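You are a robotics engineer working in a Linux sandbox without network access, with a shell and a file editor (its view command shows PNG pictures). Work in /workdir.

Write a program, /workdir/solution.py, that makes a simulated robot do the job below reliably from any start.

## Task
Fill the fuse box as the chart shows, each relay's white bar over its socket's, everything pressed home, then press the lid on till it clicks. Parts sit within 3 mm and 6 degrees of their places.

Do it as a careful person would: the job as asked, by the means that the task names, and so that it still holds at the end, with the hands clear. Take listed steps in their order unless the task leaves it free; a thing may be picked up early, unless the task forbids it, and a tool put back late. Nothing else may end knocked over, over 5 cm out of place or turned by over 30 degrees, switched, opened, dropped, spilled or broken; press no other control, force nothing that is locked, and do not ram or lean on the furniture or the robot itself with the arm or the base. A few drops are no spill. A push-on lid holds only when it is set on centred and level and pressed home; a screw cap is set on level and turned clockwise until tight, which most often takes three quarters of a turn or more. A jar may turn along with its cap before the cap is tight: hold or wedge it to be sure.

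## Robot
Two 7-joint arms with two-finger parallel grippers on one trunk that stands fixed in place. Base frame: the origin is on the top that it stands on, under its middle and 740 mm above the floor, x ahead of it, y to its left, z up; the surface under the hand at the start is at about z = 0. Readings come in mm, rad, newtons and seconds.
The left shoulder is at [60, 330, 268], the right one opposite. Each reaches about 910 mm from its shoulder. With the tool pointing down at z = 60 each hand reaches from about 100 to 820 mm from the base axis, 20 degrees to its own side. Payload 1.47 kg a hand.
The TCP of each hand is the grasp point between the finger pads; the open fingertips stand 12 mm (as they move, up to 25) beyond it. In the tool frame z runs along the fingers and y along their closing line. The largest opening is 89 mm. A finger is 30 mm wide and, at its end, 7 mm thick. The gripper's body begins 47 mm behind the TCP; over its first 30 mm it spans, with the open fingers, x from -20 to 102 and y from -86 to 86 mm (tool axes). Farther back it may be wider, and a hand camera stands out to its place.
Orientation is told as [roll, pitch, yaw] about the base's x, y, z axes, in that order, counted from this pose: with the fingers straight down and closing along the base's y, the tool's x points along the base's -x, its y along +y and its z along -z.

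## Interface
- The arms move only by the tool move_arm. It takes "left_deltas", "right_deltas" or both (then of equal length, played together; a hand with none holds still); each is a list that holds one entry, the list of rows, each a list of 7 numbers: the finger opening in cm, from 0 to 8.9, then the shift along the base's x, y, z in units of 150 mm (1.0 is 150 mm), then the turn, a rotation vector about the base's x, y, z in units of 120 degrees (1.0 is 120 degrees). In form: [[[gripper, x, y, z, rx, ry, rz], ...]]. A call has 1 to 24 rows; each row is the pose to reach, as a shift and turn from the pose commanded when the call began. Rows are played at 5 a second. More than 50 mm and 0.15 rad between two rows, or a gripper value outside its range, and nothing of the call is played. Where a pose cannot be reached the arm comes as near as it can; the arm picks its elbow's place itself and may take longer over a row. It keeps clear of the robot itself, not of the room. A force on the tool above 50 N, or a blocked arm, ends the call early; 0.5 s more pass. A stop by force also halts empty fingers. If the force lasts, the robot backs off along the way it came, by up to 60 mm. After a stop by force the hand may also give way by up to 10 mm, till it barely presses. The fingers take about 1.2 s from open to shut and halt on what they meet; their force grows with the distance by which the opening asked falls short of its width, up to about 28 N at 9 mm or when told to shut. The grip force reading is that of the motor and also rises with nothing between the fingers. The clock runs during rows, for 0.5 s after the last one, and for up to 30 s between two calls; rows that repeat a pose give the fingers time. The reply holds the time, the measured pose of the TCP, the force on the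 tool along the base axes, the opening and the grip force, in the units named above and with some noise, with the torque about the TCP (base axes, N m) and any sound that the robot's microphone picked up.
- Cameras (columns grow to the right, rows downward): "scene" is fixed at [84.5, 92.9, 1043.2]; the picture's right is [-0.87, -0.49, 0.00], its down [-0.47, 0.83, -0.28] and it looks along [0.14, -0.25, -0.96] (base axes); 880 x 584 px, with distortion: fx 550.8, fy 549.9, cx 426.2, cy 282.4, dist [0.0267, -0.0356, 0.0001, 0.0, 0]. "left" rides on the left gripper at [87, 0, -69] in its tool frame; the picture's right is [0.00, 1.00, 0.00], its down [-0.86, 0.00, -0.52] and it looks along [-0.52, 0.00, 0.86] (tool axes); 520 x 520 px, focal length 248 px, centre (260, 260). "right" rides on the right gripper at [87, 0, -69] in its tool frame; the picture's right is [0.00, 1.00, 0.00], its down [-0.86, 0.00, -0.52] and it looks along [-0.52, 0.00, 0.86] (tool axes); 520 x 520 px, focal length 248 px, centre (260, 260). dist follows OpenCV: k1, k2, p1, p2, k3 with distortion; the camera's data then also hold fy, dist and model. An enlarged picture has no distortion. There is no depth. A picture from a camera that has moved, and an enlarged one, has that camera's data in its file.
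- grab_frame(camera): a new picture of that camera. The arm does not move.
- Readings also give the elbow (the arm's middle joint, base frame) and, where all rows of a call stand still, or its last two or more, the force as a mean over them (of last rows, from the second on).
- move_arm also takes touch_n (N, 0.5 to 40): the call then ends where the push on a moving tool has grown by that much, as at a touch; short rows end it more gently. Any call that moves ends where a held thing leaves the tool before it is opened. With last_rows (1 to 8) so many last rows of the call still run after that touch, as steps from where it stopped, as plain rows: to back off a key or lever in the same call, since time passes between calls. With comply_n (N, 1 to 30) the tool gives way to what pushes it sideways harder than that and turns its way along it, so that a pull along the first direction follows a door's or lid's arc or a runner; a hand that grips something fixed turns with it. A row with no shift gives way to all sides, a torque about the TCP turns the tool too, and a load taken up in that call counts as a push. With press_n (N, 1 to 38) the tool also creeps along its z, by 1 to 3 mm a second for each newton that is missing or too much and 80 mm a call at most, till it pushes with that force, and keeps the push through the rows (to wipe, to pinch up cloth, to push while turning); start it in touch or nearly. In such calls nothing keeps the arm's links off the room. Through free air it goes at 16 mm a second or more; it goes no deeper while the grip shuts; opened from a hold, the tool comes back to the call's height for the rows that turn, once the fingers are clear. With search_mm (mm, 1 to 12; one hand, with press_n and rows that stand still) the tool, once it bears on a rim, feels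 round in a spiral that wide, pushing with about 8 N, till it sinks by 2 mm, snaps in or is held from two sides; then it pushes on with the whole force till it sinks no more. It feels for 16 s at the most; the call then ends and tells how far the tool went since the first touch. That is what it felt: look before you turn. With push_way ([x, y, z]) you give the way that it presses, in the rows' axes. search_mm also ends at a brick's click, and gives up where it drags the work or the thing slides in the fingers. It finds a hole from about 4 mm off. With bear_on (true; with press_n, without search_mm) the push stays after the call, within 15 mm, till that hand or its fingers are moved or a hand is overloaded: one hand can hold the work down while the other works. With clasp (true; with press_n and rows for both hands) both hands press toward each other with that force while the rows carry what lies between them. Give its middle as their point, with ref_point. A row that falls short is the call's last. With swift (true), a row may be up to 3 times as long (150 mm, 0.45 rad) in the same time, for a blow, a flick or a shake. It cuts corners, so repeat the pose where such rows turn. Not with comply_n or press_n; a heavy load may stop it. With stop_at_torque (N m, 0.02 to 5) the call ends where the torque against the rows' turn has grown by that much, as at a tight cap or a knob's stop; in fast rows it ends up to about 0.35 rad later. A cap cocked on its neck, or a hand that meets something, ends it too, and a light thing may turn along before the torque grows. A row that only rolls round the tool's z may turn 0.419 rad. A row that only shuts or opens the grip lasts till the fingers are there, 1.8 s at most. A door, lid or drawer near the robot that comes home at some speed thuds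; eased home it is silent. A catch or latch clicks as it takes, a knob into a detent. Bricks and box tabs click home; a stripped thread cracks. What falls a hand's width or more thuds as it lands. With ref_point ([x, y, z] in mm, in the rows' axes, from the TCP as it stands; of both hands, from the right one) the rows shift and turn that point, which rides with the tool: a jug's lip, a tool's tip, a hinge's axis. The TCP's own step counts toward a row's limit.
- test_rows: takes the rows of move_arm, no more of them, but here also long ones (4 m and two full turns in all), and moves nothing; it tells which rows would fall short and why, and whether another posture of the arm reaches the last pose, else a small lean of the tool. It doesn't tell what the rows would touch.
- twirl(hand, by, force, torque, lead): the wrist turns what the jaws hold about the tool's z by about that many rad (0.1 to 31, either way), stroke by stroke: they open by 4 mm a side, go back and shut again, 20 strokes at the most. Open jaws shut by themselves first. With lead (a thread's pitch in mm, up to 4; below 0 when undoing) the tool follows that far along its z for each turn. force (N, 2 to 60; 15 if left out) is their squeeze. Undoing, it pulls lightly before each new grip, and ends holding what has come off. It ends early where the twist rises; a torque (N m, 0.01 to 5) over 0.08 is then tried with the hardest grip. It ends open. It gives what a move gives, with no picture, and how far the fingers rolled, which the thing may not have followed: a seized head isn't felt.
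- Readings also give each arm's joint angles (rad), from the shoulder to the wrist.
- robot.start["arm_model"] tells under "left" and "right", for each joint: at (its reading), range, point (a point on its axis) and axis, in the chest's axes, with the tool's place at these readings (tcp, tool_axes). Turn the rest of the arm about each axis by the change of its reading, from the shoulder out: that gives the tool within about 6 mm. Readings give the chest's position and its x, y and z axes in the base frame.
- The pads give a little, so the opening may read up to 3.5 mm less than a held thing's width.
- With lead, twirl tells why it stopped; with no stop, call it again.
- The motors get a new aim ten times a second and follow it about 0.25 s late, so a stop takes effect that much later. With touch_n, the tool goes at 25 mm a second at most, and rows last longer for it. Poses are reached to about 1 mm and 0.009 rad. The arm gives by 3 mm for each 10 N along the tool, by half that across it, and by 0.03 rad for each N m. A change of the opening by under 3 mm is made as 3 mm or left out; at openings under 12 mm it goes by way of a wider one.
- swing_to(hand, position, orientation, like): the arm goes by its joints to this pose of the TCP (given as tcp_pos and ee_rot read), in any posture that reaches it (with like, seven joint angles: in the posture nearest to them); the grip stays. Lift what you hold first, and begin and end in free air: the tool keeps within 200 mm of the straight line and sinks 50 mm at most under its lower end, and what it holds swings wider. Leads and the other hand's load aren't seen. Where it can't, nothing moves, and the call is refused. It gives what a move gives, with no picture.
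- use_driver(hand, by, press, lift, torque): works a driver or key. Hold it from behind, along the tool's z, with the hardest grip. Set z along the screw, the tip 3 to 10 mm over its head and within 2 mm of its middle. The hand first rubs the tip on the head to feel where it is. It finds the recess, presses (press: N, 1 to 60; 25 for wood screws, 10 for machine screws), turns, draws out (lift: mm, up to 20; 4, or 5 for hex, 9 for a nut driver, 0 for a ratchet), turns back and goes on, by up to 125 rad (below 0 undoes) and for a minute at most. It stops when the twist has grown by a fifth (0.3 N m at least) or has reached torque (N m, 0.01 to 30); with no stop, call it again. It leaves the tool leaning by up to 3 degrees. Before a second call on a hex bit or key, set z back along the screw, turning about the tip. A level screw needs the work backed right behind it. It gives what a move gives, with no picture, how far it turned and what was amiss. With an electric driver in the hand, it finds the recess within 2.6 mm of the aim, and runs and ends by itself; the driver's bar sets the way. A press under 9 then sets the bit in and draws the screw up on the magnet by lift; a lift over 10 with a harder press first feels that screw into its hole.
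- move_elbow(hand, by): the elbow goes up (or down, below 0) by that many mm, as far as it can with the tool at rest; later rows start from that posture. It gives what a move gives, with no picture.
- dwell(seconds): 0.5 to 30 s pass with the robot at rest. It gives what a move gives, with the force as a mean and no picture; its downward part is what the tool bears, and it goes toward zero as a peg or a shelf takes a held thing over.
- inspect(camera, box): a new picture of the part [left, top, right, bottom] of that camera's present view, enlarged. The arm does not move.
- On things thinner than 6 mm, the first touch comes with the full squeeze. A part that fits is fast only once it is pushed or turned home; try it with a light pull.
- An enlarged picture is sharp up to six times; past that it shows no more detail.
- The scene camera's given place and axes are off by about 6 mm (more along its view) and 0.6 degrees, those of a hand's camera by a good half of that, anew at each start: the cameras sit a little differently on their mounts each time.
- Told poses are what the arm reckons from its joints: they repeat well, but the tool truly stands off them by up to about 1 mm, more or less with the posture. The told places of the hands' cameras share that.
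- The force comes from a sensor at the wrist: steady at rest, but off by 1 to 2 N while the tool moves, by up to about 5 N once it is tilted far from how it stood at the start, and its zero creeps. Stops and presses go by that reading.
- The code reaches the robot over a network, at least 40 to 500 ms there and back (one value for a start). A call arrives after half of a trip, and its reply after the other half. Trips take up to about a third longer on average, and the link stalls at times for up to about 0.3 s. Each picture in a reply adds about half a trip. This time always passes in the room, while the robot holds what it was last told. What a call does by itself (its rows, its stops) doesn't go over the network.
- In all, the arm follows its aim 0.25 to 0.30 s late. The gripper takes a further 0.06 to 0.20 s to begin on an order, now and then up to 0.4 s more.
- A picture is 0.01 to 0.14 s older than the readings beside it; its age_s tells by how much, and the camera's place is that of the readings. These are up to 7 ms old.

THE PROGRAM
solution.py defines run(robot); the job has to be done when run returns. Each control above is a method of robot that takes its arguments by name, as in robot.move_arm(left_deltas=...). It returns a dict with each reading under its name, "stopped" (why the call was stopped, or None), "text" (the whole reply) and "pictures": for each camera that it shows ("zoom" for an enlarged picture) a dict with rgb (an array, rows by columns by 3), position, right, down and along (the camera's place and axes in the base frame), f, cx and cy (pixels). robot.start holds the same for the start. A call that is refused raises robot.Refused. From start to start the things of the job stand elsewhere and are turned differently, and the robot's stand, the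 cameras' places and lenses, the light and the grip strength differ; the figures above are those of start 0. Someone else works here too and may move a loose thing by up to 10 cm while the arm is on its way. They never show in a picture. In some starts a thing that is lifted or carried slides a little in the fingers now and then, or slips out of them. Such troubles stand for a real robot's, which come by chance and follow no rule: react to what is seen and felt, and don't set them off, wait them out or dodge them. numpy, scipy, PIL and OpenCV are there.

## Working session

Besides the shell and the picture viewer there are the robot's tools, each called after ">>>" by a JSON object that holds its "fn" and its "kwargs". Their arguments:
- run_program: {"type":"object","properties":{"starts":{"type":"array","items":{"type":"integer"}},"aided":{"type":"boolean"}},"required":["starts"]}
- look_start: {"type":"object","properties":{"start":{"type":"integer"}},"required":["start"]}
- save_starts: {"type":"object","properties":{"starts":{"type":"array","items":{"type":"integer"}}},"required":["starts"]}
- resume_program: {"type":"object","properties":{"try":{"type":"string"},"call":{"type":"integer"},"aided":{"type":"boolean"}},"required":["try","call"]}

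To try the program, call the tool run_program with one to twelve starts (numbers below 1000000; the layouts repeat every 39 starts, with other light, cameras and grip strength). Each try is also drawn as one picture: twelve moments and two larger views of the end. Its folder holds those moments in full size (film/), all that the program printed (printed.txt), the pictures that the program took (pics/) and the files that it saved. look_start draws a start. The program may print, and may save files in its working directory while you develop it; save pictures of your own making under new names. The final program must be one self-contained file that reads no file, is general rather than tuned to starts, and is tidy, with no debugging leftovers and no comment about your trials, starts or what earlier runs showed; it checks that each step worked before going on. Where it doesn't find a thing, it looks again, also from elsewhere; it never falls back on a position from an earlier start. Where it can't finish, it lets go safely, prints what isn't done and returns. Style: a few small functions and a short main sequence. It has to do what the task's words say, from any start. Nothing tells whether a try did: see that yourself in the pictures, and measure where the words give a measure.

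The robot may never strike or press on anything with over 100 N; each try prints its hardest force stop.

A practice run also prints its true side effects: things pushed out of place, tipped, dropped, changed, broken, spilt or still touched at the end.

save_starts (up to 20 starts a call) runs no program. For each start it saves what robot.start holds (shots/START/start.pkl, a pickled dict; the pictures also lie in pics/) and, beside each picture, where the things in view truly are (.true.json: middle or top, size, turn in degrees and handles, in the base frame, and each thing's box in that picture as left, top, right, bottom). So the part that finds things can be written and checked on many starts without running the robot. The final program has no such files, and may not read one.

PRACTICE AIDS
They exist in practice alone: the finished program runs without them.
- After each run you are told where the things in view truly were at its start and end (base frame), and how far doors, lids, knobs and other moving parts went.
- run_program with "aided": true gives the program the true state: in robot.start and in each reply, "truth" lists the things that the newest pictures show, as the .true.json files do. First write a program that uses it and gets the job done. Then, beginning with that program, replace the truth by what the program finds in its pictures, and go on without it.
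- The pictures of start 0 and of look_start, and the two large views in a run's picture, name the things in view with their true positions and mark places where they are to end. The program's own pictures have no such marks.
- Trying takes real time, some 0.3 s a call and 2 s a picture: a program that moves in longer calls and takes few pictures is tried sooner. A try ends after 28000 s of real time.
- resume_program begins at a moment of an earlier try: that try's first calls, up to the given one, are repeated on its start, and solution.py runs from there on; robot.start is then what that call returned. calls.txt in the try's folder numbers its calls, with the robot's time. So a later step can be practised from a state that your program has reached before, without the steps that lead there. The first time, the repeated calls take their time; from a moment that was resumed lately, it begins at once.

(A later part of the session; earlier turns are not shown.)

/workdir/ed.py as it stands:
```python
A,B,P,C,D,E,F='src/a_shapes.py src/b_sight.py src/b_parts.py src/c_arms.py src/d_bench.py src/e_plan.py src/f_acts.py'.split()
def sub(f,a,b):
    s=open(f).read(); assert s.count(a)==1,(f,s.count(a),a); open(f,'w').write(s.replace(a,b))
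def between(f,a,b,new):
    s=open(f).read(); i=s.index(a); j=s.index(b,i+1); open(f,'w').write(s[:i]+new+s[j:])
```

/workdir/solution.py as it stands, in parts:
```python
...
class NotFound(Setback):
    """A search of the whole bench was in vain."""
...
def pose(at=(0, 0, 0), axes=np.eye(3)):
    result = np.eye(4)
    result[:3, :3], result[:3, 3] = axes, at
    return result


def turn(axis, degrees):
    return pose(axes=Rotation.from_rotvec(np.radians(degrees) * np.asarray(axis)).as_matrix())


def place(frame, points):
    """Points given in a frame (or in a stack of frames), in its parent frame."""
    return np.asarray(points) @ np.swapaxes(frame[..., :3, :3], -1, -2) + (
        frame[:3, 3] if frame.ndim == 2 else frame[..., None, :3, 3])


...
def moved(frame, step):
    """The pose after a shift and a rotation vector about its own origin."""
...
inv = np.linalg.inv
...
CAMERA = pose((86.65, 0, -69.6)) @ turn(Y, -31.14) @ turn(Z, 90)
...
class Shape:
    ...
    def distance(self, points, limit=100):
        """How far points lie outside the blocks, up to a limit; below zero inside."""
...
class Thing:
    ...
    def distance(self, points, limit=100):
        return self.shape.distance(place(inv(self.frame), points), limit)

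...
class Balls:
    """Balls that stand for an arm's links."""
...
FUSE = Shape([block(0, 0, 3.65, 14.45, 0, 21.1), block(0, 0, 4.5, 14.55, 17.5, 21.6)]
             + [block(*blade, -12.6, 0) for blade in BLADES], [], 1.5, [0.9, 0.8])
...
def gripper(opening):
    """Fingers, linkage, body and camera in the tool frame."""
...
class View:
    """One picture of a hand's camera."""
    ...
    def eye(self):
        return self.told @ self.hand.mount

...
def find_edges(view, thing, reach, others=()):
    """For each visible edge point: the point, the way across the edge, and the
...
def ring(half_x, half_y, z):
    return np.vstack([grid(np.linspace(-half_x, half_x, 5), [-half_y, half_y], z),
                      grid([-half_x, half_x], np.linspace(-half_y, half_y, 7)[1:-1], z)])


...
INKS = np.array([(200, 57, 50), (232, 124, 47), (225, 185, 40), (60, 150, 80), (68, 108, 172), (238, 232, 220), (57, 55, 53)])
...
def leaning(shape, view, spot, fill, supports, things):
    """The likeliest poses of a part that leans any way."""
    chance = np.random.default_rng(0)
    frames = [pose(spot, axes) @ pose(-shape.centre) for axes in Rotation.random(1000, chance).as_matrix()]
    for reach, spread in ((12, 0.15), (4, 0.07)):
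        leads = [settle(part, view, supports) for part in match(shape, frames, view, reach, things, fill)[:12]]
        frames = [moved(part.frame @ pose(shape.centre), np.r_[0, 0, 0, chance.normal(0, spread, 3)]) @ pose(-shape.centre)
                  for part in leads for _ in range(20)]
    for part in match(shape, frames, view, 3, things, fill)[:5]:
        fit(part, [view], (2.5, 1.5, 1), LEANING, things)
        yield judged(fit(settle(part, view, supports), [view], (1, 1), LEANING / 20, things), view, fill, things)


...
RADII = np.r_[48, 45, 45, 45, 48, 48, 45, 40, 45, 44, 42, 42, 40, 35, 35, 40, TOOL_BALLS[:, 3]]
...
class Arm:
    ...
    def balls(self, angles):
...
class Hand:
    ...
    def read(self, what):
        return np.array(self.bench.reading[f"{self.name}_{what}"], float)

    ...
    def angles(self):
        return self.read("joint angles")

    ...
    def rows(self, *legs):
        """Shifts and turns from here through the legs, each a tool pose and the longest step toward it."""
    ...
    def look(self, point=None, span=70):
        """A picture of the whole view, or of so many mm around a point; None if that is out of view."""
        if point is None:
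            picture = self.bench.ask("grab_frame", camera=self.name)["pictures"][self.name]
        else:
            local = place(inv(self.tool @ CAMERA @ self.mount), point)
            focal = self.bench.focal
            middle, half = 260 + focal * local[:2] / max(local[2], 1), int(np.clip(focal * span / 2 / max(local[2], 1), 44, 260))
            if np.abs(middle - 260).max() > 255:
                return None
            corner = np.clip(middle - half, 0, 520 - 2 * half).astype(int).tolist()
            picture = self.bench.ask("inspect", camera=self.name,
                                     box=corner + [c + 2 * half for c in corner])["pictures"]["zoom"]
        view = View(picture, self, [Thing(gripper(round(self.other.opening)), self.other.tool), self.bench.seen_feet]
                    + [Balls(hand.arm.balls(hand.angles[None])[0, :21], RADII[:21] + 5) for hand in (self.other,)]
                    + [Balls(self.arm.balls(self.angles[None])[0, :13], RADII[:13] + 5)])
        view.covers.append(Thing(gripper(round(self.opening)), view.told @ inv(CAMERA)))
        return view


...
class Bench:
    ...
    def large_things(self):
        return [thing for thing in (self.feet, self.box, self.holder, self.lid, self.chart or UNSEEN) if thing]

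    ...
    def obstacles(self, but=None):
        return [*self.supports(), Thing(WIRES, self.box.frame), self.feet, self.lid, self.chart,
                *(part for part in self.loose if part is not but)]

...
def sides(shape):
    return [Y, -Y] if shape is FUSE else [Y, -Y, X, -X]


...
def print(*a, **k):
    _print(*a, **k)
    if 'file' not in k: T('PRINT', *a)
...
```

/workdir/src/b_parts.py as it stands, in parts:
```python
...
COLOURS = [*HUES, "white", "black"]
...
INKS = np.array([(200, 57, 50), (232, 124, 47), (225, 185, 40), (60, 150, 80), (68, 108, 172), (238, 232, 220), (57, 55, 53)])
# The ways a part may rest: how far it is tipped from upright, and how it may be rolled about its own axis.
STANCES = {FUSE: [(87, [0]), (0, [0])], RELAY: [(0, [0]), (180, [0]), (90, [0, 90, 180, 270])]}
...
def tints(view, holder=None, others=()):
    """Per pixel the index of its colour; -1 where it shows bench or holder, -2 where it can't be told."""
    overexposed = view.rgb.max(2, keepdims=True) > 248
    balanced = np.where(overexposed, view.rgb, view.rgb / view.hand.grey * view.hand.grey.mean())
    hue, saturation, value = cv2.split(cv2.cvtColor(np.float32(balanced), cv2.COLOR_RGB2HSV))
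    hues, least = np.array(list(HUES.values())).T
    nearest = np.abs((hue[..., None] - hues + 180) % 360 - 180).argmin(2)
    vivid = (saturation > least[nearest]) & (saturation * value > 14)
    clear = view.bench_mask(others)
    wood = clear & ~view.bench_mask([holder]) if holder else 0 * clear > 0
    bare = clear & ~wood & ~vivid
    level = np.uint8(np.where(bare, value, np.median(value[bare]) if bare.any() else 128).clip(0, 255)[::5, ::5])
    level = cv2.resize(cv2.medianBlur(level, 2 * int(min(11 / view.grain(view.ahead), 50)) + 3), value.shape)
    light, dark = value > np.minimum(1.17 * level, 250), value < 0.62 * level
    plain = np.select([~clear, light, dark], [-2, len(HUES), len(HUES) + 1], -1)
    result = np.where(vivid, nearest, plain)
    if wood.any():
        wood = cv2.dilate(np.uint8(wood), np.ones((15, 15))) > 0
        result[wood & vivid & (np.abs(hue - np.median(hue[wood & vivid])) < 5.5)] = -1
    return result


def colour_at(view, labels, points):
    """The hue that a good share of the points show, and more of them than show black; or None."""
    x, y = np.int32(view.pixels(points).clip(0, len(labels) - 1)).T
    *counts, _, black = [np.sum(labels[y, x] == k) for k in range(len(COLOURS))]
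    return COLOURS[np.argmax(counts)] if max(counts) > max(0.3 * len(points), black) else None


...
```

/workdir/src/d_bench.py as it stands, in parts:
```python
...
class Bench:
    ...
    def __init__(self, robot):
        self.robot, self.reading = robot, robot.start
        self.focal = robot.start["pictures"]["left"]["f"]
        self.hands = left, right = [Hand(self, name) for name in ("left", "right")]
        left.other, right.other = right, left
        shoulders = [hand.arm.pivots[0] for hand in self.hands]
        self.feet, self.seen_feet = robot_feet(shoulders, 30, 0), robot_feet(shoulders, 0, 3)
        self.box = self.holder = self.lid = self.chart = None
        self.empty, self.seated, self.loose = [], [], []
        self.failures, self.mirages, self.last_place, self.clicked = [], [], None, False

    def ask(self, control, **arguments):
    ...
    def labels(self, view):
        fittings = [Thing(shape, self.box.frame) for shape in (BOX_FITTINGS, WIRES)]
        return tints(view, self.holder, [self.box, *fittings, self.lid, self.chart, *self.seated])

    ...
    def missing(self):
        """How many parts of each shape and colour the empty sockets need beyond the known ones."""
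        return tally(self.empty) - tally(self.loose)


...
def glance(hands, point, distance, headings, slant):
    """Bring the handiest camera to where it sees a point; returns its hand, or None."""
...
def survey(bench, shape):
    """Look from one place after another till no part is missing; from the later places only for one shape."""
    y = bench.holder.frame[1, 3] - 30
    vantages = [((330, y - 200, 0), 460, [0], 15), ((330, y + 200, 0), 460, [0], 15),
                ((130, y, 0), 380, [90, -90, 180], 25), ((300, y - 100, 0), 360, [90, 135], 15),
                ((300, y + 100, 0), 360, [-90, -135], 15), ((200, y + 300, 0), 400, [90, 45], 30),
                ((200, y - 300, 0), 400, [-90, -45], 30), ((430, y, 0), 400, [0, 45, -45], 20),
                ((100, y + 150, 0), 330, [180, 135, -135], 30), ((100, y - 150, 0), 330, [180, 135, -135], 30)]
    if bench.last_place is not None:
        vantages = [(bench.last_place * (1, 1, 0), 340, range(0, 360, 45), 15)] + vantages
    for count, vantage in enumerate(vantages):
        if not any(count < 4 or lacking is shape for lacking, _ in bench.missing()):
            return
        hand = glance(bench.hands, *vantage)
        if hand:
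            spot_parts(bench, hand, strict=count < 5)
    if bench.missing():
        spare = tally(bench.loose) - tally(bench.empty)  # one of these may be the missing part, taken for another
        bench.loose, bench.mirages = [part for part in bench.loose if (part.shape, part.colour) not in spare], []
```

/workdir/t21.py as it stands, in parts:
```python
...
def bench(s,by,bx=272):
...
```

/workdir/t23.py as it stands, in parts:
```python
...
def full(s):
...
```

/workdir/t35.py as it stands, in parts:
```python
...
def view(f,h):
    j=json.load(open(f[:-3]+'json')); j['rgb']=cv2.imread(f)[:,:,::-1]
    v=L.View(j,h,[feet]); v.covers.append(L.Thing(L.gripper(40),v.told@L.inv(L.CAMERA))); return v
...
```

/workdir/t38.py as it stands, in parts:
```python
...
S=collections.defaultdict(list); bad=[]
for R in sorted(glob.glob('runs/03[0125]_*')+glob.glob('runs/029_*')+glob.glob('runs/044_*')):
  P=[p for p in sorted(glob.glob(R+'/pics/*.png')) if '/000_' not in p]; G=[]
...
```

View /workdir/v/a.jpg

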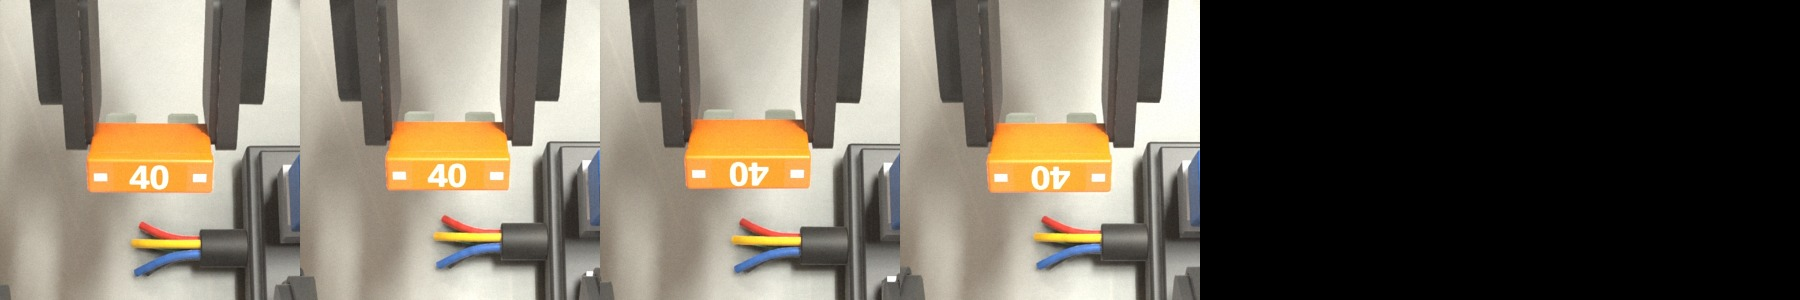

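```bash
cd /workdir; python3 - <<'E'
from ed import *
sub(P,'''    overexposed = view.rgb.max(2, keepdims=True) > 248
    balanced = np.where(overexposed, view.rgb, view.rgb / view.hand.grey * view.hand.grey.mean())
    hue, saturation, value = cv2.split(cv2.cvtColor(np.float32(balanced), cv2.COLOR_RGB2HSV))
''','''    overexposed = view.rgb.max(2) > GLARE
    balanced = np.where(overexposed[..., None], view.rgb, view.rgb / view.hand.grey * view.hand.grey.mean())
    hue, saturation, value = cv2.split(cv2.cvtColor(np.float32(balanced), cv2.COLOR_RGB2HSV))
    hue -= 6 * (overexposed & (hue > 25))  # with its red cut off, orange shifts toward yellow
''')
sub(P,'np.minimum(1.17 * level, 250)','np.minimum(1.17 * level, GLARE)')
sub(P,'''# The ways a part may rest''','''GLARE = 249
# The ways a part may rest''')
sub(P,'''    """The hue that a good share of the points show, and more of them than show black; or None."""
''','''    """The hue that a good share of the points show without glare, and more of them than show black; or None."""
''')
sub(P,'''[np.sum(labels[y, x] == k) for k in range(len(COLOURS))]''','''[np.sum((labels[y, x] == k) & (view.rgb[y, x, 0] <= GLARE)) for k in range(len(COLOURS))]''')
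sub(D,'''        self.failures, self.mirages, self.last_place, self.clicked = [], [], None, False
''','''        self.failures, self.mirages, self.vain_surveys = [], [], 0
        self.last_place, self.clicked = None, False
''')
sub(D,'''    """Look from one place after another till no part is missing; from the later places only for one shape."""
''','''    """Look from one place after another till no part is missing; from the later places only for one shape.
    After a survey in vain, the next ones keep to one camera and then to the other."""
    hands = (bench.hands, bench.hands[1:], bench.hands[:1])[bench.vain_surveys % 3]
''')
sub(D,'''            return
        hand = glance(bench.hands, *vantage)
''','''            bench.vain_surveys = 0
            return
        hand = glance(hands, *vantage)
''')
sub(D,'''    if bench.missing():
        spare''','''    if bench.missing():
        bench.vain_surveys += 1
        spare''')
E
sed -i "s#for R in sorted(glob.glob('runs/03\[0125\]_\*')+glob.glob('runs/029_\*')+glob.glob('runs/044_\*')):#for R in sorted(glob.glob('runs/03[5]_*')+glob.glob('runs/04[45]_*')+glob.glob('runs/026_start6')+glob.glob('runs/031_start6*')):#" t38.py; time python3 t38.py 2>/dev/null; cat src/e_plan.py
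```

```text
['red', 'orange', 'yellow', 'green', 'blue', 'white', 'black']
('black', False) 57
  min [  0.     0.     0.     0.     0.     0.     0.   197.38   0.03   0.  ]
  med [  0.     0.     0.     0.     0.     0.08   0.27 199.65   0.07   0.  ]
  max [  0.     0.02   0.     0.     0.09   0.22   0.72 201.92   0.12   0.07]
('blue', False) 23
  min [  0.     0.     0.     0.     0.77   0.     0.   218.61   0.51   0.  ]
  med [  0.     0.     0.     0.     0.91   0.     0.   219.46   0.59   0.  ]
  max [  0.     0.     0.     0.     1.     0.08   0.06 221.09   0.67   0.02]
('blue', True) 48
  min [  0.     0.     0.     0.     0.72   0.02   0.   215.23   0.46   0.  ]
  med [  0.     0.     0.     0.     0.85   0.11   0.   222.11   0.61   0.  ]
  max [  0.     0.02   0.     0.04   0.96   0.23   0.06 225.17   0.76   0.66]
('green', True) 96
  min [  0.     0.     0.     0.57   0.     0.     0.   120.34   0.24   0.  ]
  med [  0.     0.     0.     0.83   0.     0.1    0.   138.99   0.49   0.  ]
  max [  0.     0.04   0.02   0.96   0.05   0.31   0.08 145.19   0.63   0.35]
('orange', True) 50
  min [ 0.    0.46  0.    0.    0.    0.    0.   18.96  0.48  0.  ]
  med [ 0.    0.84  0.    0.    0.    0.12  0.   21.3   0.7   0.  ]
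  max [ 0.07  0.95  0.38  0.05  0.02  0.26  0.02 37.15  0.8   0.98]
('red', True) 48
  min [ 0.62  0.    0.    0.    0.    0.02  0.   -1.08  0.43  0.  ]
  med [0.81 0.   0.   0.   0.   0.14 0.   1.42 0.63 0.02]
  max [0.94 0.05 0.   0.   0.04 0.25 0.05 4.74 0.74 0.85]
('white', True) 48
  min [0.   0.   0.   0.   0.   0.   0.    nan 0.01 0.  ]
  med [0.   0.   0.   0.   0.   0.41 0.07  nan 0.04 0.  ]
  max [0.   0.02 0.   0.   0.03 0.92 0.3   nan 0.1  0.5 ]
('yellow', False) 26
  min [ 0.    0.    0.8   0.    0.    0.    0.   40.76  0.64  0.  ]
  med [ 0.    0.    0.89  0.    0.    0.03  0.   44.09  0.72  0.  ]
  max [ 0.    0.02  0.98  0.    0.    0.1   0.02 45.96  0.79  0.24]
('yellow', True) 48
  min [ 0.    0.    0.62  0.    0.    0.    0.   41.74  0.51  0.  ]
  med [ 0.    0.    0.8   0.    0.    0.06  0.02 45.77  0.72  0.  ]
  max [ 0.    0.08  0.96  0.02  0.02  0.24  0.19 48.68  0.81  0.38]
runs/045_start17/k0243.pkl red None [0.81 0.   0.   0.   0.   0.19 0.  ]
runs/045_start17/k0375.pkl orange None [0.   0.71 0.17 0.   0.   0.12 0.  ]
runs/045_start17/k0412.pkl orange None [0.   0.49 0.3  0.   0.   0.19 0.  ]
runs/045_start17/k0553.pkl orange None [0.   0.71 0.16 0.   0.   0.13 0.  ]
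runs/045_start17/k0670.pkl orange None [0.   0.46 0.38 0.   0.   0.15 0.  ]


# -------------------------------------------------------- choosing a grasp

TIP = fingertip(29)
# Heights on a part's body: up to where the first hand's pads reach, and down to where the second's.
FOOT_GRIP, HEAD_GRIP = 8, 10.5
# How far the tool stands back to look at what it will grip, and how high it is when the arm swings.
STAND_OFF, TRAVEL_HEIGHT = 65, 160
# What can be done with a part, and the least that it costs: plug it in, pass it to the
# other hand for that, or first drag or lift it to a better place.
KINDS = {"plug": 0, "pass": 2, "drag": 9, "shift": 15}


def grasp(approach, closing, point):
    """The tool's pose with the middle of its fingertips at a point."""
    return backed(pose(point, np.array([np.cross(closing, approach), closing, approach]).T), TIP)


def sides(shape):
    return [Y, -Y] if shape is FUSE else [Y, -Y, X, -X]


def head_grasps(part, depth=8):
    """Grasps from which a part can be plugged in."""
    return [part.frame @ grasp(-Z, side, depth * Z) for side in sides(part.shape)]


def foot_grasps(part):
    """Grasps that leave a part's head free for the other hand."""
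    depth = min(part.shape.high[0, 0], 6)
    return [part.frame @ tool for side in sides(part.shape) for tool in [grasp(Z, side, FOOT_GRIP * Z)] + [
        grasp(way, side, depth * way + (FOOT_GRIP - 15) * Z) for way in (np.cross(side, Z), np.cross(Z, side))]]


def rough_grasps(part):
    """Grasps of any turn, lean and depth, good enough to take a part to a better place."""
    points, tools = place(part.frame, part.shape.points), []
    side = part.frame[:3, np.abs(part.frame[2, :2]).argmin()]
    for yaw, lean, slide, depth in itertools.product(
            np.degrees(np.arctan2(side[1], side[0])) + np.arange(0, 360, 15), (0, 15, -15, 30, -30),
            (0, 4, -4, 8, -8, 13, -13), (4, -0.5 if part.shape is FUSE else -4)):
        tool = pose(middle(part)) @ turn(Z, yaw) @ turn(Y, lean) @ DOWN @ pose((slide, 0, depth - TIP))
        across = points @ tool[:3, 1]
        tools.append(pose(((across.max() + across.min()) / 2 - tool[:3, 3] @ tool[:3, 1]) * tool[:3, 1]) @ tool)
    return tools


def off_bench(tool, gap=0.7):
    """The tool, raised as far as it must be to keep its fingertips off the bench."""
    return raised(tool, max(0, gap - place(tool, grid([-15, 15], [-22, 22], TIP))[:, 2].min()))


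def way_down(tool):
    """The poses by which the tool comes to a grasp."""
    near = backed(tool, STAND_OFF)
    return [raised(near, max(0, TRAVEL_HEIGHT - near[2, 3])), near, tool]


def whole_way(plan):
    return way_down(plan.tool) + plan.path[7::5] + way_down(plan.path[-1])[:len(plan.path) > 1]


def clearance(tool, openings, things):
    """The least room, up to 10, between the things and the gripper, on its way in and as it shuts."""
    points = np.vstack([place(backed(tool, back), gripper(openings[0]).points) for back in (0, 25)]
                       + [place(tool, gripper(openings[1]).points)])
    return min([thing.distance(points, 10).min() for thing in things] + [points[:, 2].min() + 5])


def new_plan(bench, part, kind, path, width, cost):
    """A plan to deal with a part: the tool's poses at the work, the width to grip and a cost for the risks."""
    cost += bench.doubts(kind, path[0]) + 12 * (1 + path[0][2, 2])
    return SimpleNamespace(part=part, kind=kind, path=path, tool=path[0], width=width, cost=cost)


def grasp_plans(bench, part, kind):
    """Plans to grip a part. A grasp's bite is how far the pads reach past what they touch first."""
    for tool in {"plug": head_grasps, "pass": foot_grasps, "shift": rough_grasps}[kind](part):
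        tool = off_bench(tool, -0.2 if kind == "shift" else 0.7)
        local = place(inv(tool) @ part.frame, np.vstack([part.shape.points, part.shape.skin]))
        depths, across = np.minimum(15 - np.abs(local[:, 0]), TIP - local[:, 2]), local[:, 1]
        width, covered = np.ptp(across), np.mean(depths[len(part.shape.points):] > 0)
        bite = min(depths[side * across > (side * across).max() - 1.2].max() for side in (1, -1))
        if tool[2, 2] < -0.55 and covered > 0.2 and bite > 1.5:
            cost = 1.5 * max(0, 5 - bite) + (8 * (1 - covered) + max(width - 28, 0) / 2.5) * (kind == "shift")
            yield new_plan(bench, part, kind, [tool], width, KINDS[kind] + cost)


def drag_plans(bench, part, kind):
    """Plans to slide a fuse over the bench into the open, under the tips of the shut fingers."""
    points = place(part.frame, part.shape.points)[::3]
    if part.shape is not FUSE or points[:, 2].min() > 4:
        return
    slides = np.arange(0, 201, 8)[:, None, None] * [turn(Z, heading)[:3, 0] for heading in range(0, 360, 15)]
    room = np.min([thing.distance(points + slides[:, :, None], 5).min(2) for thing in bench.obstacles(part)], 0)
    free = np.logical_and.accumulate(room > np.minimum(room[0], 4) - 0.7, 0)
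    costs = np.where(free, bench.crowding(middle(part) + slides, part) + np.linalg.norm(slides, axis=2) / 50, np.inf)
    for heading in np.argsort(costs.min(0))[:5:2]:
        cost, slide = costs[:, heading].min(), slides[costs[:, heading].argmin(), heading]
        if cost > costs[0, 0] - 1:
            break
        for yaw, (axis, lean) in itertools.product(range(0, 360, 30), [(X, 0), *itertools.product((X, Y), (18, -18, 33, -33))]):
            tool = turn(Z, yaw) @ turn(axis, lean) @ DOWN
            tips = place(tool, grid([-15, 15], [-6.3, 6.3], fingertip(0)))
            touch = tips[tips[:, 2] < tips[:, 2].min() + 0.1].mean(0)
            tool = pose(np.r_[middle(part)[:2], points[:, 2].max()] - touch) @ tool
            path = [pose(share * slide) @ tool for share in np.linspace(0, 1, 13) ** 1.5]
            yield new_plan(bench, part, kind, path, 0, KINDS[kind] + cost / 3)


def add_room(bench, plan):
    """Choose how wide the fingers open, and add to the cost as far as they are hemmed in."""
    things, plays, risks = bench.obstacles(plan.part), (6.5, 4.5, 3) if plan.width else (0,), []
    for play in plays:
        opening = round(plan.width + 2 * play)
        room = min(clearance(tool, (opening, round(plan.width)), things) for tool in plan.path)
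        risks.append((max(0, 4 - room) ** 2 + 0.35 * (plays[0] - play) ** 2 if room > -1.5 else np.inf, opening))
        if not -5 < room < 4:
            break
    plan.cost, plan.opening = plan.cost + min(risks)[0], min(risks)[1]


def seats(bench, held):
    """Each empty socket for a held part, with a tool pose that seats the part in it."""
    return [(slot, slot.frame @ turn(Z, yaw) @ inv(held.frame)) for slot in bench.empty
            for yaw in ((0, 180) if held.shape is FUSE else (0,)) if (slot.shape, slot.colour) == (held.shape, held.colour)]


def add_hand(bench, plan):
    """Choose the arm that reaches a grasp best, and the socket too if it is to plug the part in."""
    costs = [hand.postures([whole_way(plan)])[0][0] for hand in bench.hands]
    if plan.kind == "plug":
        held = Thing(plan.part.shape, inv(plan.tool) @ plan.part.frame, plan.part.colour)
        ways = [way_down(tool) for _, tool in seats(bench, held)]
        costs = [cost + hand.postures(ways)[0].min() / 2 if ways else np.inf for cost, hand in zip(costs, bench.hands)]
    plan.cost, plan.hand = plan.cost + min(costs), bench.hands[np.argmin(costs)]


def is_near(tool, other):
    step = offset(tool, other)
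    return np.linalg.norm(step[:3]) < 20 and np.linalg.norm(step[3:]) < 0.3


def best_plan(bench, parts, old=None, loyalty=0):
    """The least risky way to take up one of the parts; loyalty is the cost of straying from an old plan.
    Plans are worked out only as far as they stay in the lead."""
    best = SimpleNamespace(cost=np.inf)
    for kind, least in KINDS.items():
        if best.cost < least + 3:
            break
        plans = [plan for part in parts for plan in (drag_plans if kind == "drag" else grasp_plans)(bench, part, kind)]
        for plan in plans:
            plan.cost += loyalty * bool(old and not is_near(old.tool, plan.tool))
        for plan in sorted(plans, key=lambda plan: plan.cost):
            for refine in (add_room, add_hand):
                if plan.cost >= best.cost - 1.5:
                    break
                refine(bench, plan)
            else:
                best = plan if plan.cost < best.cost else best
    if np.isinf(best.cost):
        for part in parts:
            bench.distrust(part)
        raise Setback("there is no way to grip " + " or ".join(map(title, parts)))
    return best


def title(part):
    return {FUSE: f"the {part.colour} fuse", RELAY: f"the {part.colour} relay", LID: "the lid"}[part.shape]
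real	0m57.353s
user	0m54.960s
sys	0m2.265s
```

```bash
cd /workdir; cat src/a_shapes.py; cat build.sh; sh build.sh; wc -l solution.py; python3 -m pyflakes solution.py 2>&1 | head; awk 'length>120{print FILENAME":"FNR": "length}' src/[a-f]_*.py | wc -l
python3 - <<'E'
import re,ast
s=open('solution.py').read()
names=[n.name for n in ast.walk(ast.parse(s)) if isinstance(n,(ast.FunctionDef,ast.ClassDef))]+re.findall(r'\b[A-Z][A-Z_]{2,}\b',s)
print([n for n in set(names) if len(re.findall(r'\b'+n+r'\b',s))<2])
E
```

```text
"""Fill the fuse box as its chart shows, then press the lid on.

Lengths are in mm, poses are 4 x 4 matrices in the base frame. Every thing is
a few blocks of known size; the same blocks serve to find it in the hand
cameras' pictures and to keep the arms clear of it.
"""
import contextlib
import functools
import itertools
from collections import Counter
from types import SimpleNamespace

import cv2
import numpy as np
from scipy.optimize import least_squares
from scipy.spatial.transform import Rotation

X, Y, Z = np.eye(3)


class Setback(Exception):
    """A step did not work out; the caller looks again and tries anew."""


class NotFound(Setback):
    """A search of the whole bench was in vain."""


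class NoWay(Setback):
    """An arm finds no way to where it is to go; it has not been stopped."""


# ------------------------------------------------------------------ poses

def pose(at=(0, 0, 0), axes=np.eye(3)):
    result = np.eye(4)
    result[:3, :3], result[:3, 3] = axes, at
    return result


def turn(axis, degrees):
    return pose(axes=Rotation.from_rotvec(np.radians(degrees) * np.asarray(axis)).as_matrix())


def place(frame, points):
    """Points given in a frame (or in a stack of frames), in its parent frame."""
    return np.asarray(points) @ np.swapaxes(frame[..., :3, :3], -1, -2) + (
        frame[:3, 3] if frame.ndim == 2 else frame[..., None, :3, 3])


def unit(vectors):
    return vectors / (np.linalg.norm(vectors, axis=-1, keepdims=True) + 1e-9)


def offset(old, new):
    """Shift and rotation vector that lead from one pose to another."""
    spin = Rotation.from_matrix(new[..., :3, :3] @ np.swapaxes(old[..., :3, :3], -1, -2))
    return np.concatenate([new[..., :3, 3] - old[..., :3, 3], spin.as_rotvec()], -1)


def moved(frame, step):
    """The pose after a shift and a rotation vector about its own origin."""
    step = np.asarray(step, float)
    result = np.broadcast_to(frame, np.broadcast_shapes(frame.shape, step.shape[:-1] + (4, 4))).copy()
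    result[..., :3, :3] = Rotation.from_rotvec(step[..., 3:]).as_matrix() @ frame[..., :3, :3]
    result[..., :3, 3] += step[..., :3]
    return result


def raised(frame, height):
    return pose(height * Z) @ frame


def backed(tool, distance):
    return tool @ pose(-distance * Z)


inv = np.linalg.inv
DOWN = turn(Y, 180)
CAMERA = pose((86.65, 0, -69.6)) @ turn(Y, -31.14) @ turn(Z, 90)


# ----------------------------------------------------------------- shapes

def block(x, y, half_x, half_y, bottom, top):
    return (x - half_x, y - half_y, bottom), (x + half_x, y + half_y, top)


def mark(x, y, half_x, half_y, z):
    return block(x, y, half_x, half_y, z, z)


def grid(x, y, z):
    return np.array(list(itertools.product(*map(np.atleast_1d, (x, y, z)))), float)


class Shape:
    """Blocks and flat marks on them, with points along all their edges; the first blocks may be rounded.
    The skin is points on the first block's faces, each with its patch (normal times area)."""

    def __init__(self, blocks, marks=(), spacing=4, radii=()):
        self.low, self.high = np.array(blocks, float).transpose(1, 0, 2)
        points, ways, bevels = [], [], []
        for (low, high), radius in itertools.zip_longest(np.array([*blocks, *marks], float), radii, fillvalue=0):
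            for axis in np.flatnonzero(high - low > 1):
                spans = [np.unique(ends) for ends in zip(low, high)]
                count = max(1, int((high - low)[axis] / spacing))
                spans[axis] = np.linspace(low[axis], high[axis], count + 2)[1:-1]
                points.append(grid(*spans))
                ways.append(np.tile(np.eye(3)[axis], (len(points[-1]), 1)))
                bevels.append(radius * np.sign(2 * points[-1] - low - high) * (1 - ways[-1]))
        self.points, self.ways, self.bevels = map(np.vstack, (points, ways, bevels))
        self.centre, half = (self.low[0] + self.high[0]) / 2, (self.high[0] - self.low[0]) / 2
        steps = grid(*[(-1, -0.78, -0.26, 0.26, 0.78, 1)] * 3)
        steps = steps[(np.abs(steps) == 1).sum(1) == 1]
        self.skin, self.patches = self.centre + half * steps, np.trunc(steps) * half.prod() / half / 4

    def outline(self, chosen, eye):
        """Where the chosen edge points show from an eye, given the rounding."""
        points, bevels = self.points[chosen], self.bevels[chosen]
        across = unit(np.cross(points - eye, self.ways[chosen])) * np.sign(bevels)
        grazed = np.abs(across.sum(1, keepdims=True)) > 1
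        return points + bevels * (np.where(grazed, np.abs(across), 0.5 ** 0.5) - 1)

    def distance(self, points, limit=100):
        """How far points lie outside the blocks, up to a limit; below zero inside."""
        least, flat = np.full(points.shape[:-1], float(limit)), points.reshape(-1, 3)
        near = ((self.low < flat.max(0) + limit) & (self.high > flat.min(0) - limit)).all(1)
        for low, high in zip(self.low[near], self.high[near]):
            out = np.maximum(low - points, points - high)
            least = np.minimum(least, np.linalg.norm(np.maximum(out, 0), axis=-1) + np.minimum(out.max(-1), 0))
        return least

    def hides(self, points, eye):
        ray = (eye - points)[:, None] + 1e-6
        a, b = (self.low + 0.15 - points[:, None]) / ray, (self.high - 0.15 - points[:, None]) / ray
        enter, leave = np.minimum(a, b).max(2), np.maximum(a, b).min(2)
        return ((leave > np.maximum(enter, 0)) & (leave < 1)).any(1)


class Thing:
    def __init__(self, shape, frame, colour=None):
        self.shape, self.frame, self.colour = shape, frame, colour

    def distance(self, points, limit=100):
        return self.shape.distance(place(inv(self.frame), points), limit)

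    def hides(self, points, eye):
        back = inv(self.frame)
        return self.shape.hides(place(back, points), place(back, eye))


class Balls:
    """Balls that stand for an arm's links."""

    def __init__(self, centres, radii):
        self.centres, self.radii = centres, radii

    def hides(self, points, eye):
        rays, ways = unit(points - eye), self.centres - eye
        along = rays @ ways.T
        return ((along > 0) & (along < np.linalg.norm(points - eye, axis=1)[:, None])
                & ((ways ** 2).sum(1) - along ** 2 < self.radii ** 2)).any(1)


SOCKET_TOP = 45.8
RELAY_SOCKETS = grid(35, [75, 25, -25, -75], SOCKET_TOP)
FUSE_SOCKETS = grid(-27, np.arange(81, -82, -27), SOCKET_TOP)
PINS = [(8.4, 0, 0.4, 3.15), (-8.5, 0, 3.15, 0.4), (0, 8.4, 3.15, 0.4), (0, -8.4, 3.15, 0.4)]
BLADES = [(0, 8.2, 0.4, 4.05), (0, -8.2, 0.4, 4.05)]

RELAY = Shape([block(0, 0, 14, 14, 0, 25.1)] + [block(*pin, -11.9, 0) for pin in PINS],
              [mark(10.2, 0, 1.8, 11.25, 25.6)], 1.5, [0.8])
FUSE = Shape([block(0, 0, 3.65, 14.45, 0, 21.1), block(0, 0, 4.5, 14.55, 17.5, 21.6)]
             + [block(*blade, -12.6, 0) for blade in BLADES], [], 1.5, [0.9, 0.8])
BOX = Shape([block(0, 0, 63.2, 107.2, 0, 22), block(0, 0, 58.5, 102.5, 21, 30)]
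            + [block(x, y, 16.05, 16.05, 29, z) for x, y, z in RELAY_SOCKETS]
            + [block(x, y, 17.05, 8.1, 29, z) for x, y, z in FUSE_SOCKETS],
            [mark(x + 13.65, y, 1.4, 11.05, z) for x, y, z in RELAY_SOCKETS]
            + [mark(x + a, y + b, p + 1.4, q + 1.4, z) for x, y, z in RELAY_SOCKETS for a, b, p, q in PINS]
            + [mark(x + b, y, q + 1.35, p + 1.45, z) for x, y, z in FUSE_SOCKETS for _, b, p, q in BLADES])
BOX_FITTINGS = Shape([block(0, 0, 12, 120.5, 0, 4), block(0, 0, 4, 117.5, 0, 7), block(74, -58, 12, 8.5, 3, 20)])
WIRES = Shape([block(97, -58, 11, 9.5, 0, 14)])
HOLDER = Shape([block(0, 0, 57.8, 104.7, 0, 20.2)])
LID_TOP, LID_SEAT = 58, 22
LID = Shape([block(0, 0, 62, 106, 0, LID_TOP), block(0, 0, 8, 33, LID_TOP, 78)], radii=[0, 3])

# The chart's own frame lies in its face: x up the slope, y to the left.
CHART_SLOPE = turn(Y, -62) @ pose(150 * X)
RELAY_TILES = grid(42, [138, 46, -46, -138], 0)
FUSE_TILES = grid(-49, 52.3 * np.arange(3, -4, -1), 0)
CHART = Shape([block(0, 0, 150, 210, -4, 0)],
              [mark(-16.5, 0, 107.5, 190, 0)] + [mark(x, y, 38, 37, 0) for x, y, _ in RELAY_TILES]
              + [mark(x + 28, y, 5.5, 30, 0) for x, y, _ in RELAY_TILES]
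              + [mark(x, y, 36.5, 13.5, 0) for x, y, _ in FUSE_TILES], 10)


def column(x, y, radius, bottom, top):
    """Blocks that fill an upright cylinder."""
    return [block(x, y, radius * np.cos(a), radius * np.sin(a), bottom, top) for a in np.linspace(0.2, 1.37, 7)]


def robot_feet(shoulders, berth, margin):
    """The camera post and the arms' bases, these with a berth around them and all with a margin."""
    blocks = column(0, 0, 51, 0, 45) + [block(0, 0, 34, 34, 0, 95), block(-19, 0, 90, 27, 94, 113),
                                        block(-15, 0, 35, 18, 113, 250), block(-75, 0, 55, 18, 250, 600)]
    for x, y, z in shoulders:
        blocks += column(x, y, 65, 0, 11) + column(x, y, 48, 0, z) + column(x, y, 48 + berth, 55, z - 40)
        blocks += [block(x - 65, y, 35, 22, 10, 55)]
    return Thing(Shape(np.array(blocks) + [[-margin], [margin]], spacing=500), np.eye(4))


def fingertip(opening):
    """How far the fingertips stand beyond the TCP."""
    return np.sqrt(54 ** 2 - (opening / 2 - 9) ** 2) - 28.7


@functools.cache
def gripper(opening):
    """Fingers, linkage, body and camera in the tool frame."""
    tip, blocks = fingertip(opening), []
    for side in (1, -1):
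        for half_x, inner, outer, bottom, top in (
                (15, 0, 6.3, tip - 40, tip), (8, 6, 12.6, tip - 40, tip - 9.5), (17, 2, 18, -50, tip - 39)):
            blocks.append(block(0, side * (opening + inner + outer) / 2, half_x, (outer - inner) / 2, bottom, top))
    blocks += [block(0, 0, 9, 51 + 0.42 * opening, -70 - 0.3 * opening, tip - 56),
               block(3, 0, 29, 50, -100, -47), block(0, 0, 38, 48, -165, -100),
               block(-44, 0, 13, 18, -121, -80), block(55, 0, 25, 5, -126, -88), block(95, 0, 19, 15, -100, -64)]
    return Shape(blocks, spacing=5)


# Where the chart may stand, as long as it has not been seen.
UNSEEN = Thing(Shape([block(700, 0, 200, 900, 0, 270)], spacing=900), np.eye(4))
cd /workdir; cat src/a_shapes.py src/b_sight.py src/b_parts.py src/c_arms.py src/d_bench.py src/e_plan.py src/f_acts.py $* > solution.py; python3 -m py_compile solution.py; python3 -m pyflakes solution.py 2>/dev/null; wc -l solution.py
1709 solution.py
1709 solution.py
python3.13: No module named pyflakes
20
['BORDER_REPLICATE', 'run', 'INTER_LINEAR', 'INTER_AREA', 'TCP']
```

```bash
cd /workdir; awk 'length>120{print FILENAME":"FNR": "$0}' src/[a-f]_*.py
```

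```text
src/b_parts.py:9: INKS = np.array([(200, 57, 50), (232, 124, 47), (225, 185, 40), (60, 150, 80), (68, 108, 172), (238, 232, 220), (57, 55, 53)])
src/b_parts.py:120:         frames = [moved(part.frame @ pose(shape.centre), np.r_[0, 0, 0, chance.normal(0, spread, 3)]) @ pose(-shape.centre)
src/b_sight.py:104:         points, across, misses, contrast = map(np.concatenate, zip(*(find_edges(v, thing, reach, others) for v in views)))
src/b_sight.py:109:             step = np.linalg.solve(rows.T * trust @ rows + np.diag(doubt ** -2.0), rows.T * trust @ misses - spent / doubt ** 2)
src/b_sight.py:120:     across, down = (cv2.Sobel(cv2.GaussianBlur(image, (0, 0), 0.6), -1, *order, scale=0.25) for order in ((1, 0), (0, 1)))
src/b_sight.py:121:     slopes = np.array([np.linalg.norm(np.cos(a) * across + np.sin(a) * down, axis=2) for a in np.arange(12) * np.pi / 12])
src/b_sight.py:144:         frames = [pose(depth * view.eye[:3, 2]) @ box.frame @ turn(Z, yaw) for depth in range(-12, 13, 4) for yaw in (-1.5, 0, 1.5)]
src/b_sight.py:196:           np.vstack([grid(np.arange(-44, 45, 22), [-88, -68, 68, 88], 58), ring(92, 136, 30)[::2]]), np.eye(4), range(0, 180, 6)),
src/c_arms.py:30:             frames[:, :3, :3] = frames[:, :3, :3] @ (np.eye(3) + np.sin(angle) * cross + (1 - np.cos(angle)) * cross @ cross)
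src/c_arms.py:118:             here = 12 * np.maximum(0.35 - slack, 0).sum(1) + np.maximum(25 - room, 0) / 6 + np.where(room > 0, 0, np.inf)
src/c_arms.py:120:         cost = cost + np.abs(first - now) @ [0.4, 0.4, 0.3, 0.3, 0.4, 0.3, 0.15] + 1.5 * (first[:, 5] < 0) + 4 * (np.abs(first[:, 2]) > 1.4)
src/c_arms.py:186:         rooms = self.arm.rooms(postures, self.bench.large_things(), self.other.arm.balls(self.other.angles[None])).min(0)
src/c_arms.py:225:         return {f"{self.name}_deltas": [[[self.asked / 10, *(step[:3] / 150).tolist(), *np.degrees(step[3:] / 120).tolist()]
src/c_arms.py:278:             middle, half = 260 + focal * local[:2] / max(local[2], 1), int(np.clip(focal * span / 2 / max(local[2], 1), 44, 260))
src/d_bench.py:61:         return sum(5 * (np.linalg.norm(step[:3]) < 40) + 10 * (np.linalg.norm(step * [1, 1, 1, 40, 40, 40]) < 12) for step in steps)
src/d_bench.py:68:             cost += np.maximum(wanted - np.min([thing.distance(points, wanted) for thing in self.obstacles(but)], 0), 0) / 6
src/e_plan.py:103:         for yaw, (axis, lean) in itertools.product(range(0, 360, 30), [(X, 0), *itertools.product((X, Y), (18, -18, 33, -33))]):
src/e_plan.py:127:             for yaw in ((0, 180) if held.shape is FUSE else (0,)) if (slot.shape, slot.colour) == (held.shape, held.colour)]
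src/f_acts.py:86:     if not (min(24, plan.width - 2) < width < plan.width + 2 if plan.kind == "shift" else abs(width - plan.width) < 2.5):
src/f_acts.py:140:     for spot, heading, yaw, side in itertools.product(((380, 0, 180), (310, 0, 200)), (0, 25, -25), (90, -90), sides(held.shape)):
```

```bash
cd /workdir; python3 - <<'E'
from ed import *
sub(P,'''INKS = np.array([(200, 57, 50), (232, 124, 47), (225, 185, 40), (60, 150, 80), (68, 108, 172), (238, 232, 220), (57, 55, 53)])
GLARE = 249
''','''INKS = np.array([(200, 57, 50), (232, 124, 47), (225, 185, 40), (60, 150, 80), (68, 108, 172),
                 (238, 232, 220), (57, 55, 53)])
# Pixel values above this are cut off by overexposure.
GLARE = 249
''')
sub(P,'''    chance = np.random.default_rng(0)
    frames = [pose(spot, axes) @ pose(-shape.centre) for axes in Rotation.random(1000, chance).as_matrix()]
''','''    chance, centre = np.random.default_rng(0), pose(shape.centre)
    frames = [pose(spot, axes) @ inv(centre) for axes in Rotation.random(1000, chance).as_matrix()]
''')
sub(P,'moved(part.frame @ pose(shape.centre), np.r_[0, 0, 0, chance.normal(0, spread, 3)]) @ pose(-shape.centre)','moved(part.frame @ centre, np.r_[0, 0, 0, chance.normal(0, spread, 3)]) @ inv(centre)')
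sub(B,'''        points, across, misses, contrast = map(np.concatenate, zip(*(find_edges(v, thing, reach, others) for v in views)))
''','''        found = [find_edges(view, thing, reach, others) for view in views]
        points, across, misses, contrast = map(np.concatenate, zip(*found))
''')
sub(B,'''np.diag(doubt ** -2.0), rows.T''','''np.diag(doubt ** -2.0),
                                   rows.T''')
sub(B,'''    across, down = (cv2.Sobel(cv2.GaussianBlur(image, (0, 0), 0.6), -1, *order, scale=0.25) for order in ((1, 0), (0, 1)))
    slopes = np.array([np.linalg.norm(np.cos(a) * across + np.sin(a) * down, axis=2) for a in np.arange(12) * np.pi / 12])
''','''    image, angles = cv2.GaussianBlur(image, (0, 0), 0.6), np.arange(12) * np.pi / 12
    across, down = (cv2.Sobel(image, -1, *order, scale=0.25) for order in ((1, 0), (0, 1)))
    slopes = np.array([np.linalg.norm(np.cos(a) * across + np.sin(a) * down, axis=2) for a in angles])
''')
sub(B,'''turn(Z, yaw) for depth in range(-12, 13, 4)''','''turn(Z, yaw)
                  for depth in range(-12, 13, 4)''')
sub(B,'''ring(92, 136, 30)[::2]]), np.eye(4)''','''ring(92, 136, 30)[::2]]),
          np.eye(4)''')
sub(C,'''            frames[:, :3, :3] = frames[:, :3, :3] @ (np.eye(3) + np.sin(angle) * cross + (1 - np.cos(angle)) * cross @ cross)
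''','''            spin = np.eye(3) + np.sin(angle) * cross + (1 - np.cos(angle)) * cross @ cross
            frames[:, :3, :3] = frames[:, :3, :3] @ spin
''')
sub(C,'''            here = 12 * np.maximum(0.35 - slack, 0).sum(1) + np.maximum(25 - room, 0) / 6 + np.where(room > 0, 0, np.inf)
''','''            here = 12 * np.maximum(0.35 - slack, 0).sum(1) + np.where(room > 0, np.maximum(25 - room, 0) / 6, np.inf)
''')
sub(C,'''        cost = cost + np.abs(first - now) @ [0.4, 0.4, 0.3, 0.3, 0.4, 0.3, 0.15] + 1.5 * (first[:, 5] < 0) + 4 * (np.abs(first[:, 2]) > 1.4)
''','''        cost += np.abs(first - now) @ [0.4, 0.4, 0.3, 0.3, 0.4, 0.3, 0.15]
        cost += 1.5 * (first[:, 5] < 0) + 4 * (np.abs(first[:, 2]) > 1.4)
''')
sub(C,'''        rooms = self.arm.rooms(postures, self.bench.large_things(), self.other.arm.balls(self.other.angles[None])).min(0)
''','''        other = self.other.arm.balls(self.other.angles[None])
        rooms = self.arm.rooms(postures, self.bench.large_things(), other).min(0)
''')
sub(C,'''        return {f"{self.name}_deltas": [[[self.asked / 10, *(step[:3] / 150).tolist(), *np.degrees(step[3:] / 120).tolist()]
                                         for step in steps]]}
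''','''        rows = np.c_[np.full(len(steps), self.asked / 10), steps[:, :3] / 150, np.degrees(steps[:, 3:]) / 120]
        return {f"{self.name}_deltas": [rows.tolist()]}
''')
between(C,'''            local = place(inv(self.tool @ CAMERA @ self.mount), point)''','''            if np.abs(middle - 260)''','''            local = place(inv(self.tool @ CAMERA @ self.mount), point)
            scale = self.bench.focal / max(local[2], 1)
            middle, half = 260 + scale * local[:2], int(np.clip(scale * span / 2, 44, 260))
''')
between(C,'''        view = View(picture, self, [Thing''','''        view.covers.append''','''        view = View(picture, self, [Thing(gripper(round(self.other.opening)), self.other.tool), self.bench.seen_feet])
        for hand, count in ((self.other, 21), (self, 13)):
            view.covers.append(Balls(hand.arm.balls(hand.angles[None])[0, :count], RADII[:count] + 5))
''')
sub(D,'''< 12) for step in steps)''','''< 12)
                   for step in steps)''')
sub(D,'''            cost += np.maximum(wanted - np.min([thing.distance(points, wanted) for thing in self.obstacles(but)], 0), 0) / 6
''','''            room = np.min([thing.distance(points, wanted) for thing in self.obstacles(but)], 0)
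            cost += np.maximum(wanted - room, 0) / 6
''')
sub(E,'''        for yaw, (axis, lean) in itertools.product(range(0, 360, 30), [(X, 0), *itertools.product((X, Y), (18, -18, 33, -33))]):
''','''        leans = [(X, 0), *itertools.product((X, Y), (18, -18, 33, -33))]
        for yaw, (axis, lean) in itertools.product(range(0, 360, 30), leans):
''')
sub(E,'''    return [(slot, slot.frame @ turn(Z, yaw) @ inv(held.frame)) for slot in bench.empty
            for yaw in ((0, 180) if held.shape is FUSE else (0,)) if (slot.shape, slot.colour) == (held.shape, held.colour)]
''','''    yaws = (0, 180) if held.shape is FUSE else (0,)
    return [(slot, slot.frame @ turn(Z, yaw) @ inv(held.frame)) for slot in bench.empty for yaw in yaws
            if (slot.shape, slot.colour) == (held.shape, held.colour)]
''')
sub(F,'''    if not (min(24, plan.width - 2) < width < plan.width + 2 if plan.kind == "shift" else abs(width - plan.width) < 2.5):
''','''    least, play = (min(24, plan.width - 2), 2) if plan.kind == "shift" else (plan.width - 2.5, 2.5)
    if not least < width < plan.width + play:
''')
sub(F,'''    for spot, heading, yaw, side in itertools.product(((380, 0, 180), (310, 0, 200)), (0, 25, -25), (90, -90), sides(held.shape)):
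''','''    spots = (380, 0, 180), (310, 0, 200)
    for spot, heading, yaw, side in itertools.product(spots, (0, 25, -25), (90, -90), sides(held.shape)):
''')
E
sh build.sh; awk 'length>120' solution.py; grep -n "deltas(" solution.py; grep -n "#" solution.py | grep -v "# ---" | cut -c1-150
```

```text
1725 solution.py
830:    def deltas(self, steps):
836:        return "fall short" not in self.bench.ask("test_rows", **self.deltas(steps))["text"]
842:            self.bench.call("move_arm", **self.deltas(offset(start, rows[first:first + 24])), **stops)
850:        self.bench.call("move_arm", **self.deltas(np.zeros((8, 6))), press_n=abs(force),
855:        self.bench.call("move_arm", **self.deltas(np.zeros((1, 6))))
188:# The chart's own frame lies in its face: x up the slope, y to the left.
232:# Where the chart may stand, as long as it has not been seen.
422:# Per large thing: a picture feature, points where it is high, points where it
423:# is low, how the thing stands, and the turns to try.
471:# Per colour: its hue and the least saturation that counts as that colour.
474:# How the colours are printed on the chart.
477:# Pixel values above this are cut off by overexposure.
479:# The ways a part may rest: how far it is tipped from upright, and how it may be rolled about its own axis.
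492:    hue -= 6 * (overexposed & (hue > 25))  # with its red cut off, orange shifts toward yellow
607:# Balls (centre in the tool frame, radius) that cover the wrist and the gripper.
770:            halfway[5] = np.copysign(max(abs(halfway[5]), 0.13), halfway[5])  # not with the wrist straight
1034:    misses = np.linalg.norm(errors - 0.6 * errors.mean(-1, keepdims=True), axis=-1)  # shade counts less than hue
1134:        spare = tally(bench.loose) - tally(bench.empty)  # one of these may be the missing part, taken for another
1141:# Heights on a part's body: up to where the first hand's pads reach, and down to where the second's.
1143:# How far the tool stands back to look at what it will grip, and how high it is when the arm swings.
1145:# What can be done with a part, and the least that it costs: plug it in, pass it to the
1146:# other hand for that, or first drag or lift it to a better place.
1686:        except (Setback, ValueError, IndexError) as setback:  # the last two: nothing usable in a picture or plan
```

```bash
cd /workdir; cp solution.py final_a.py
```

```text
(no output)
```

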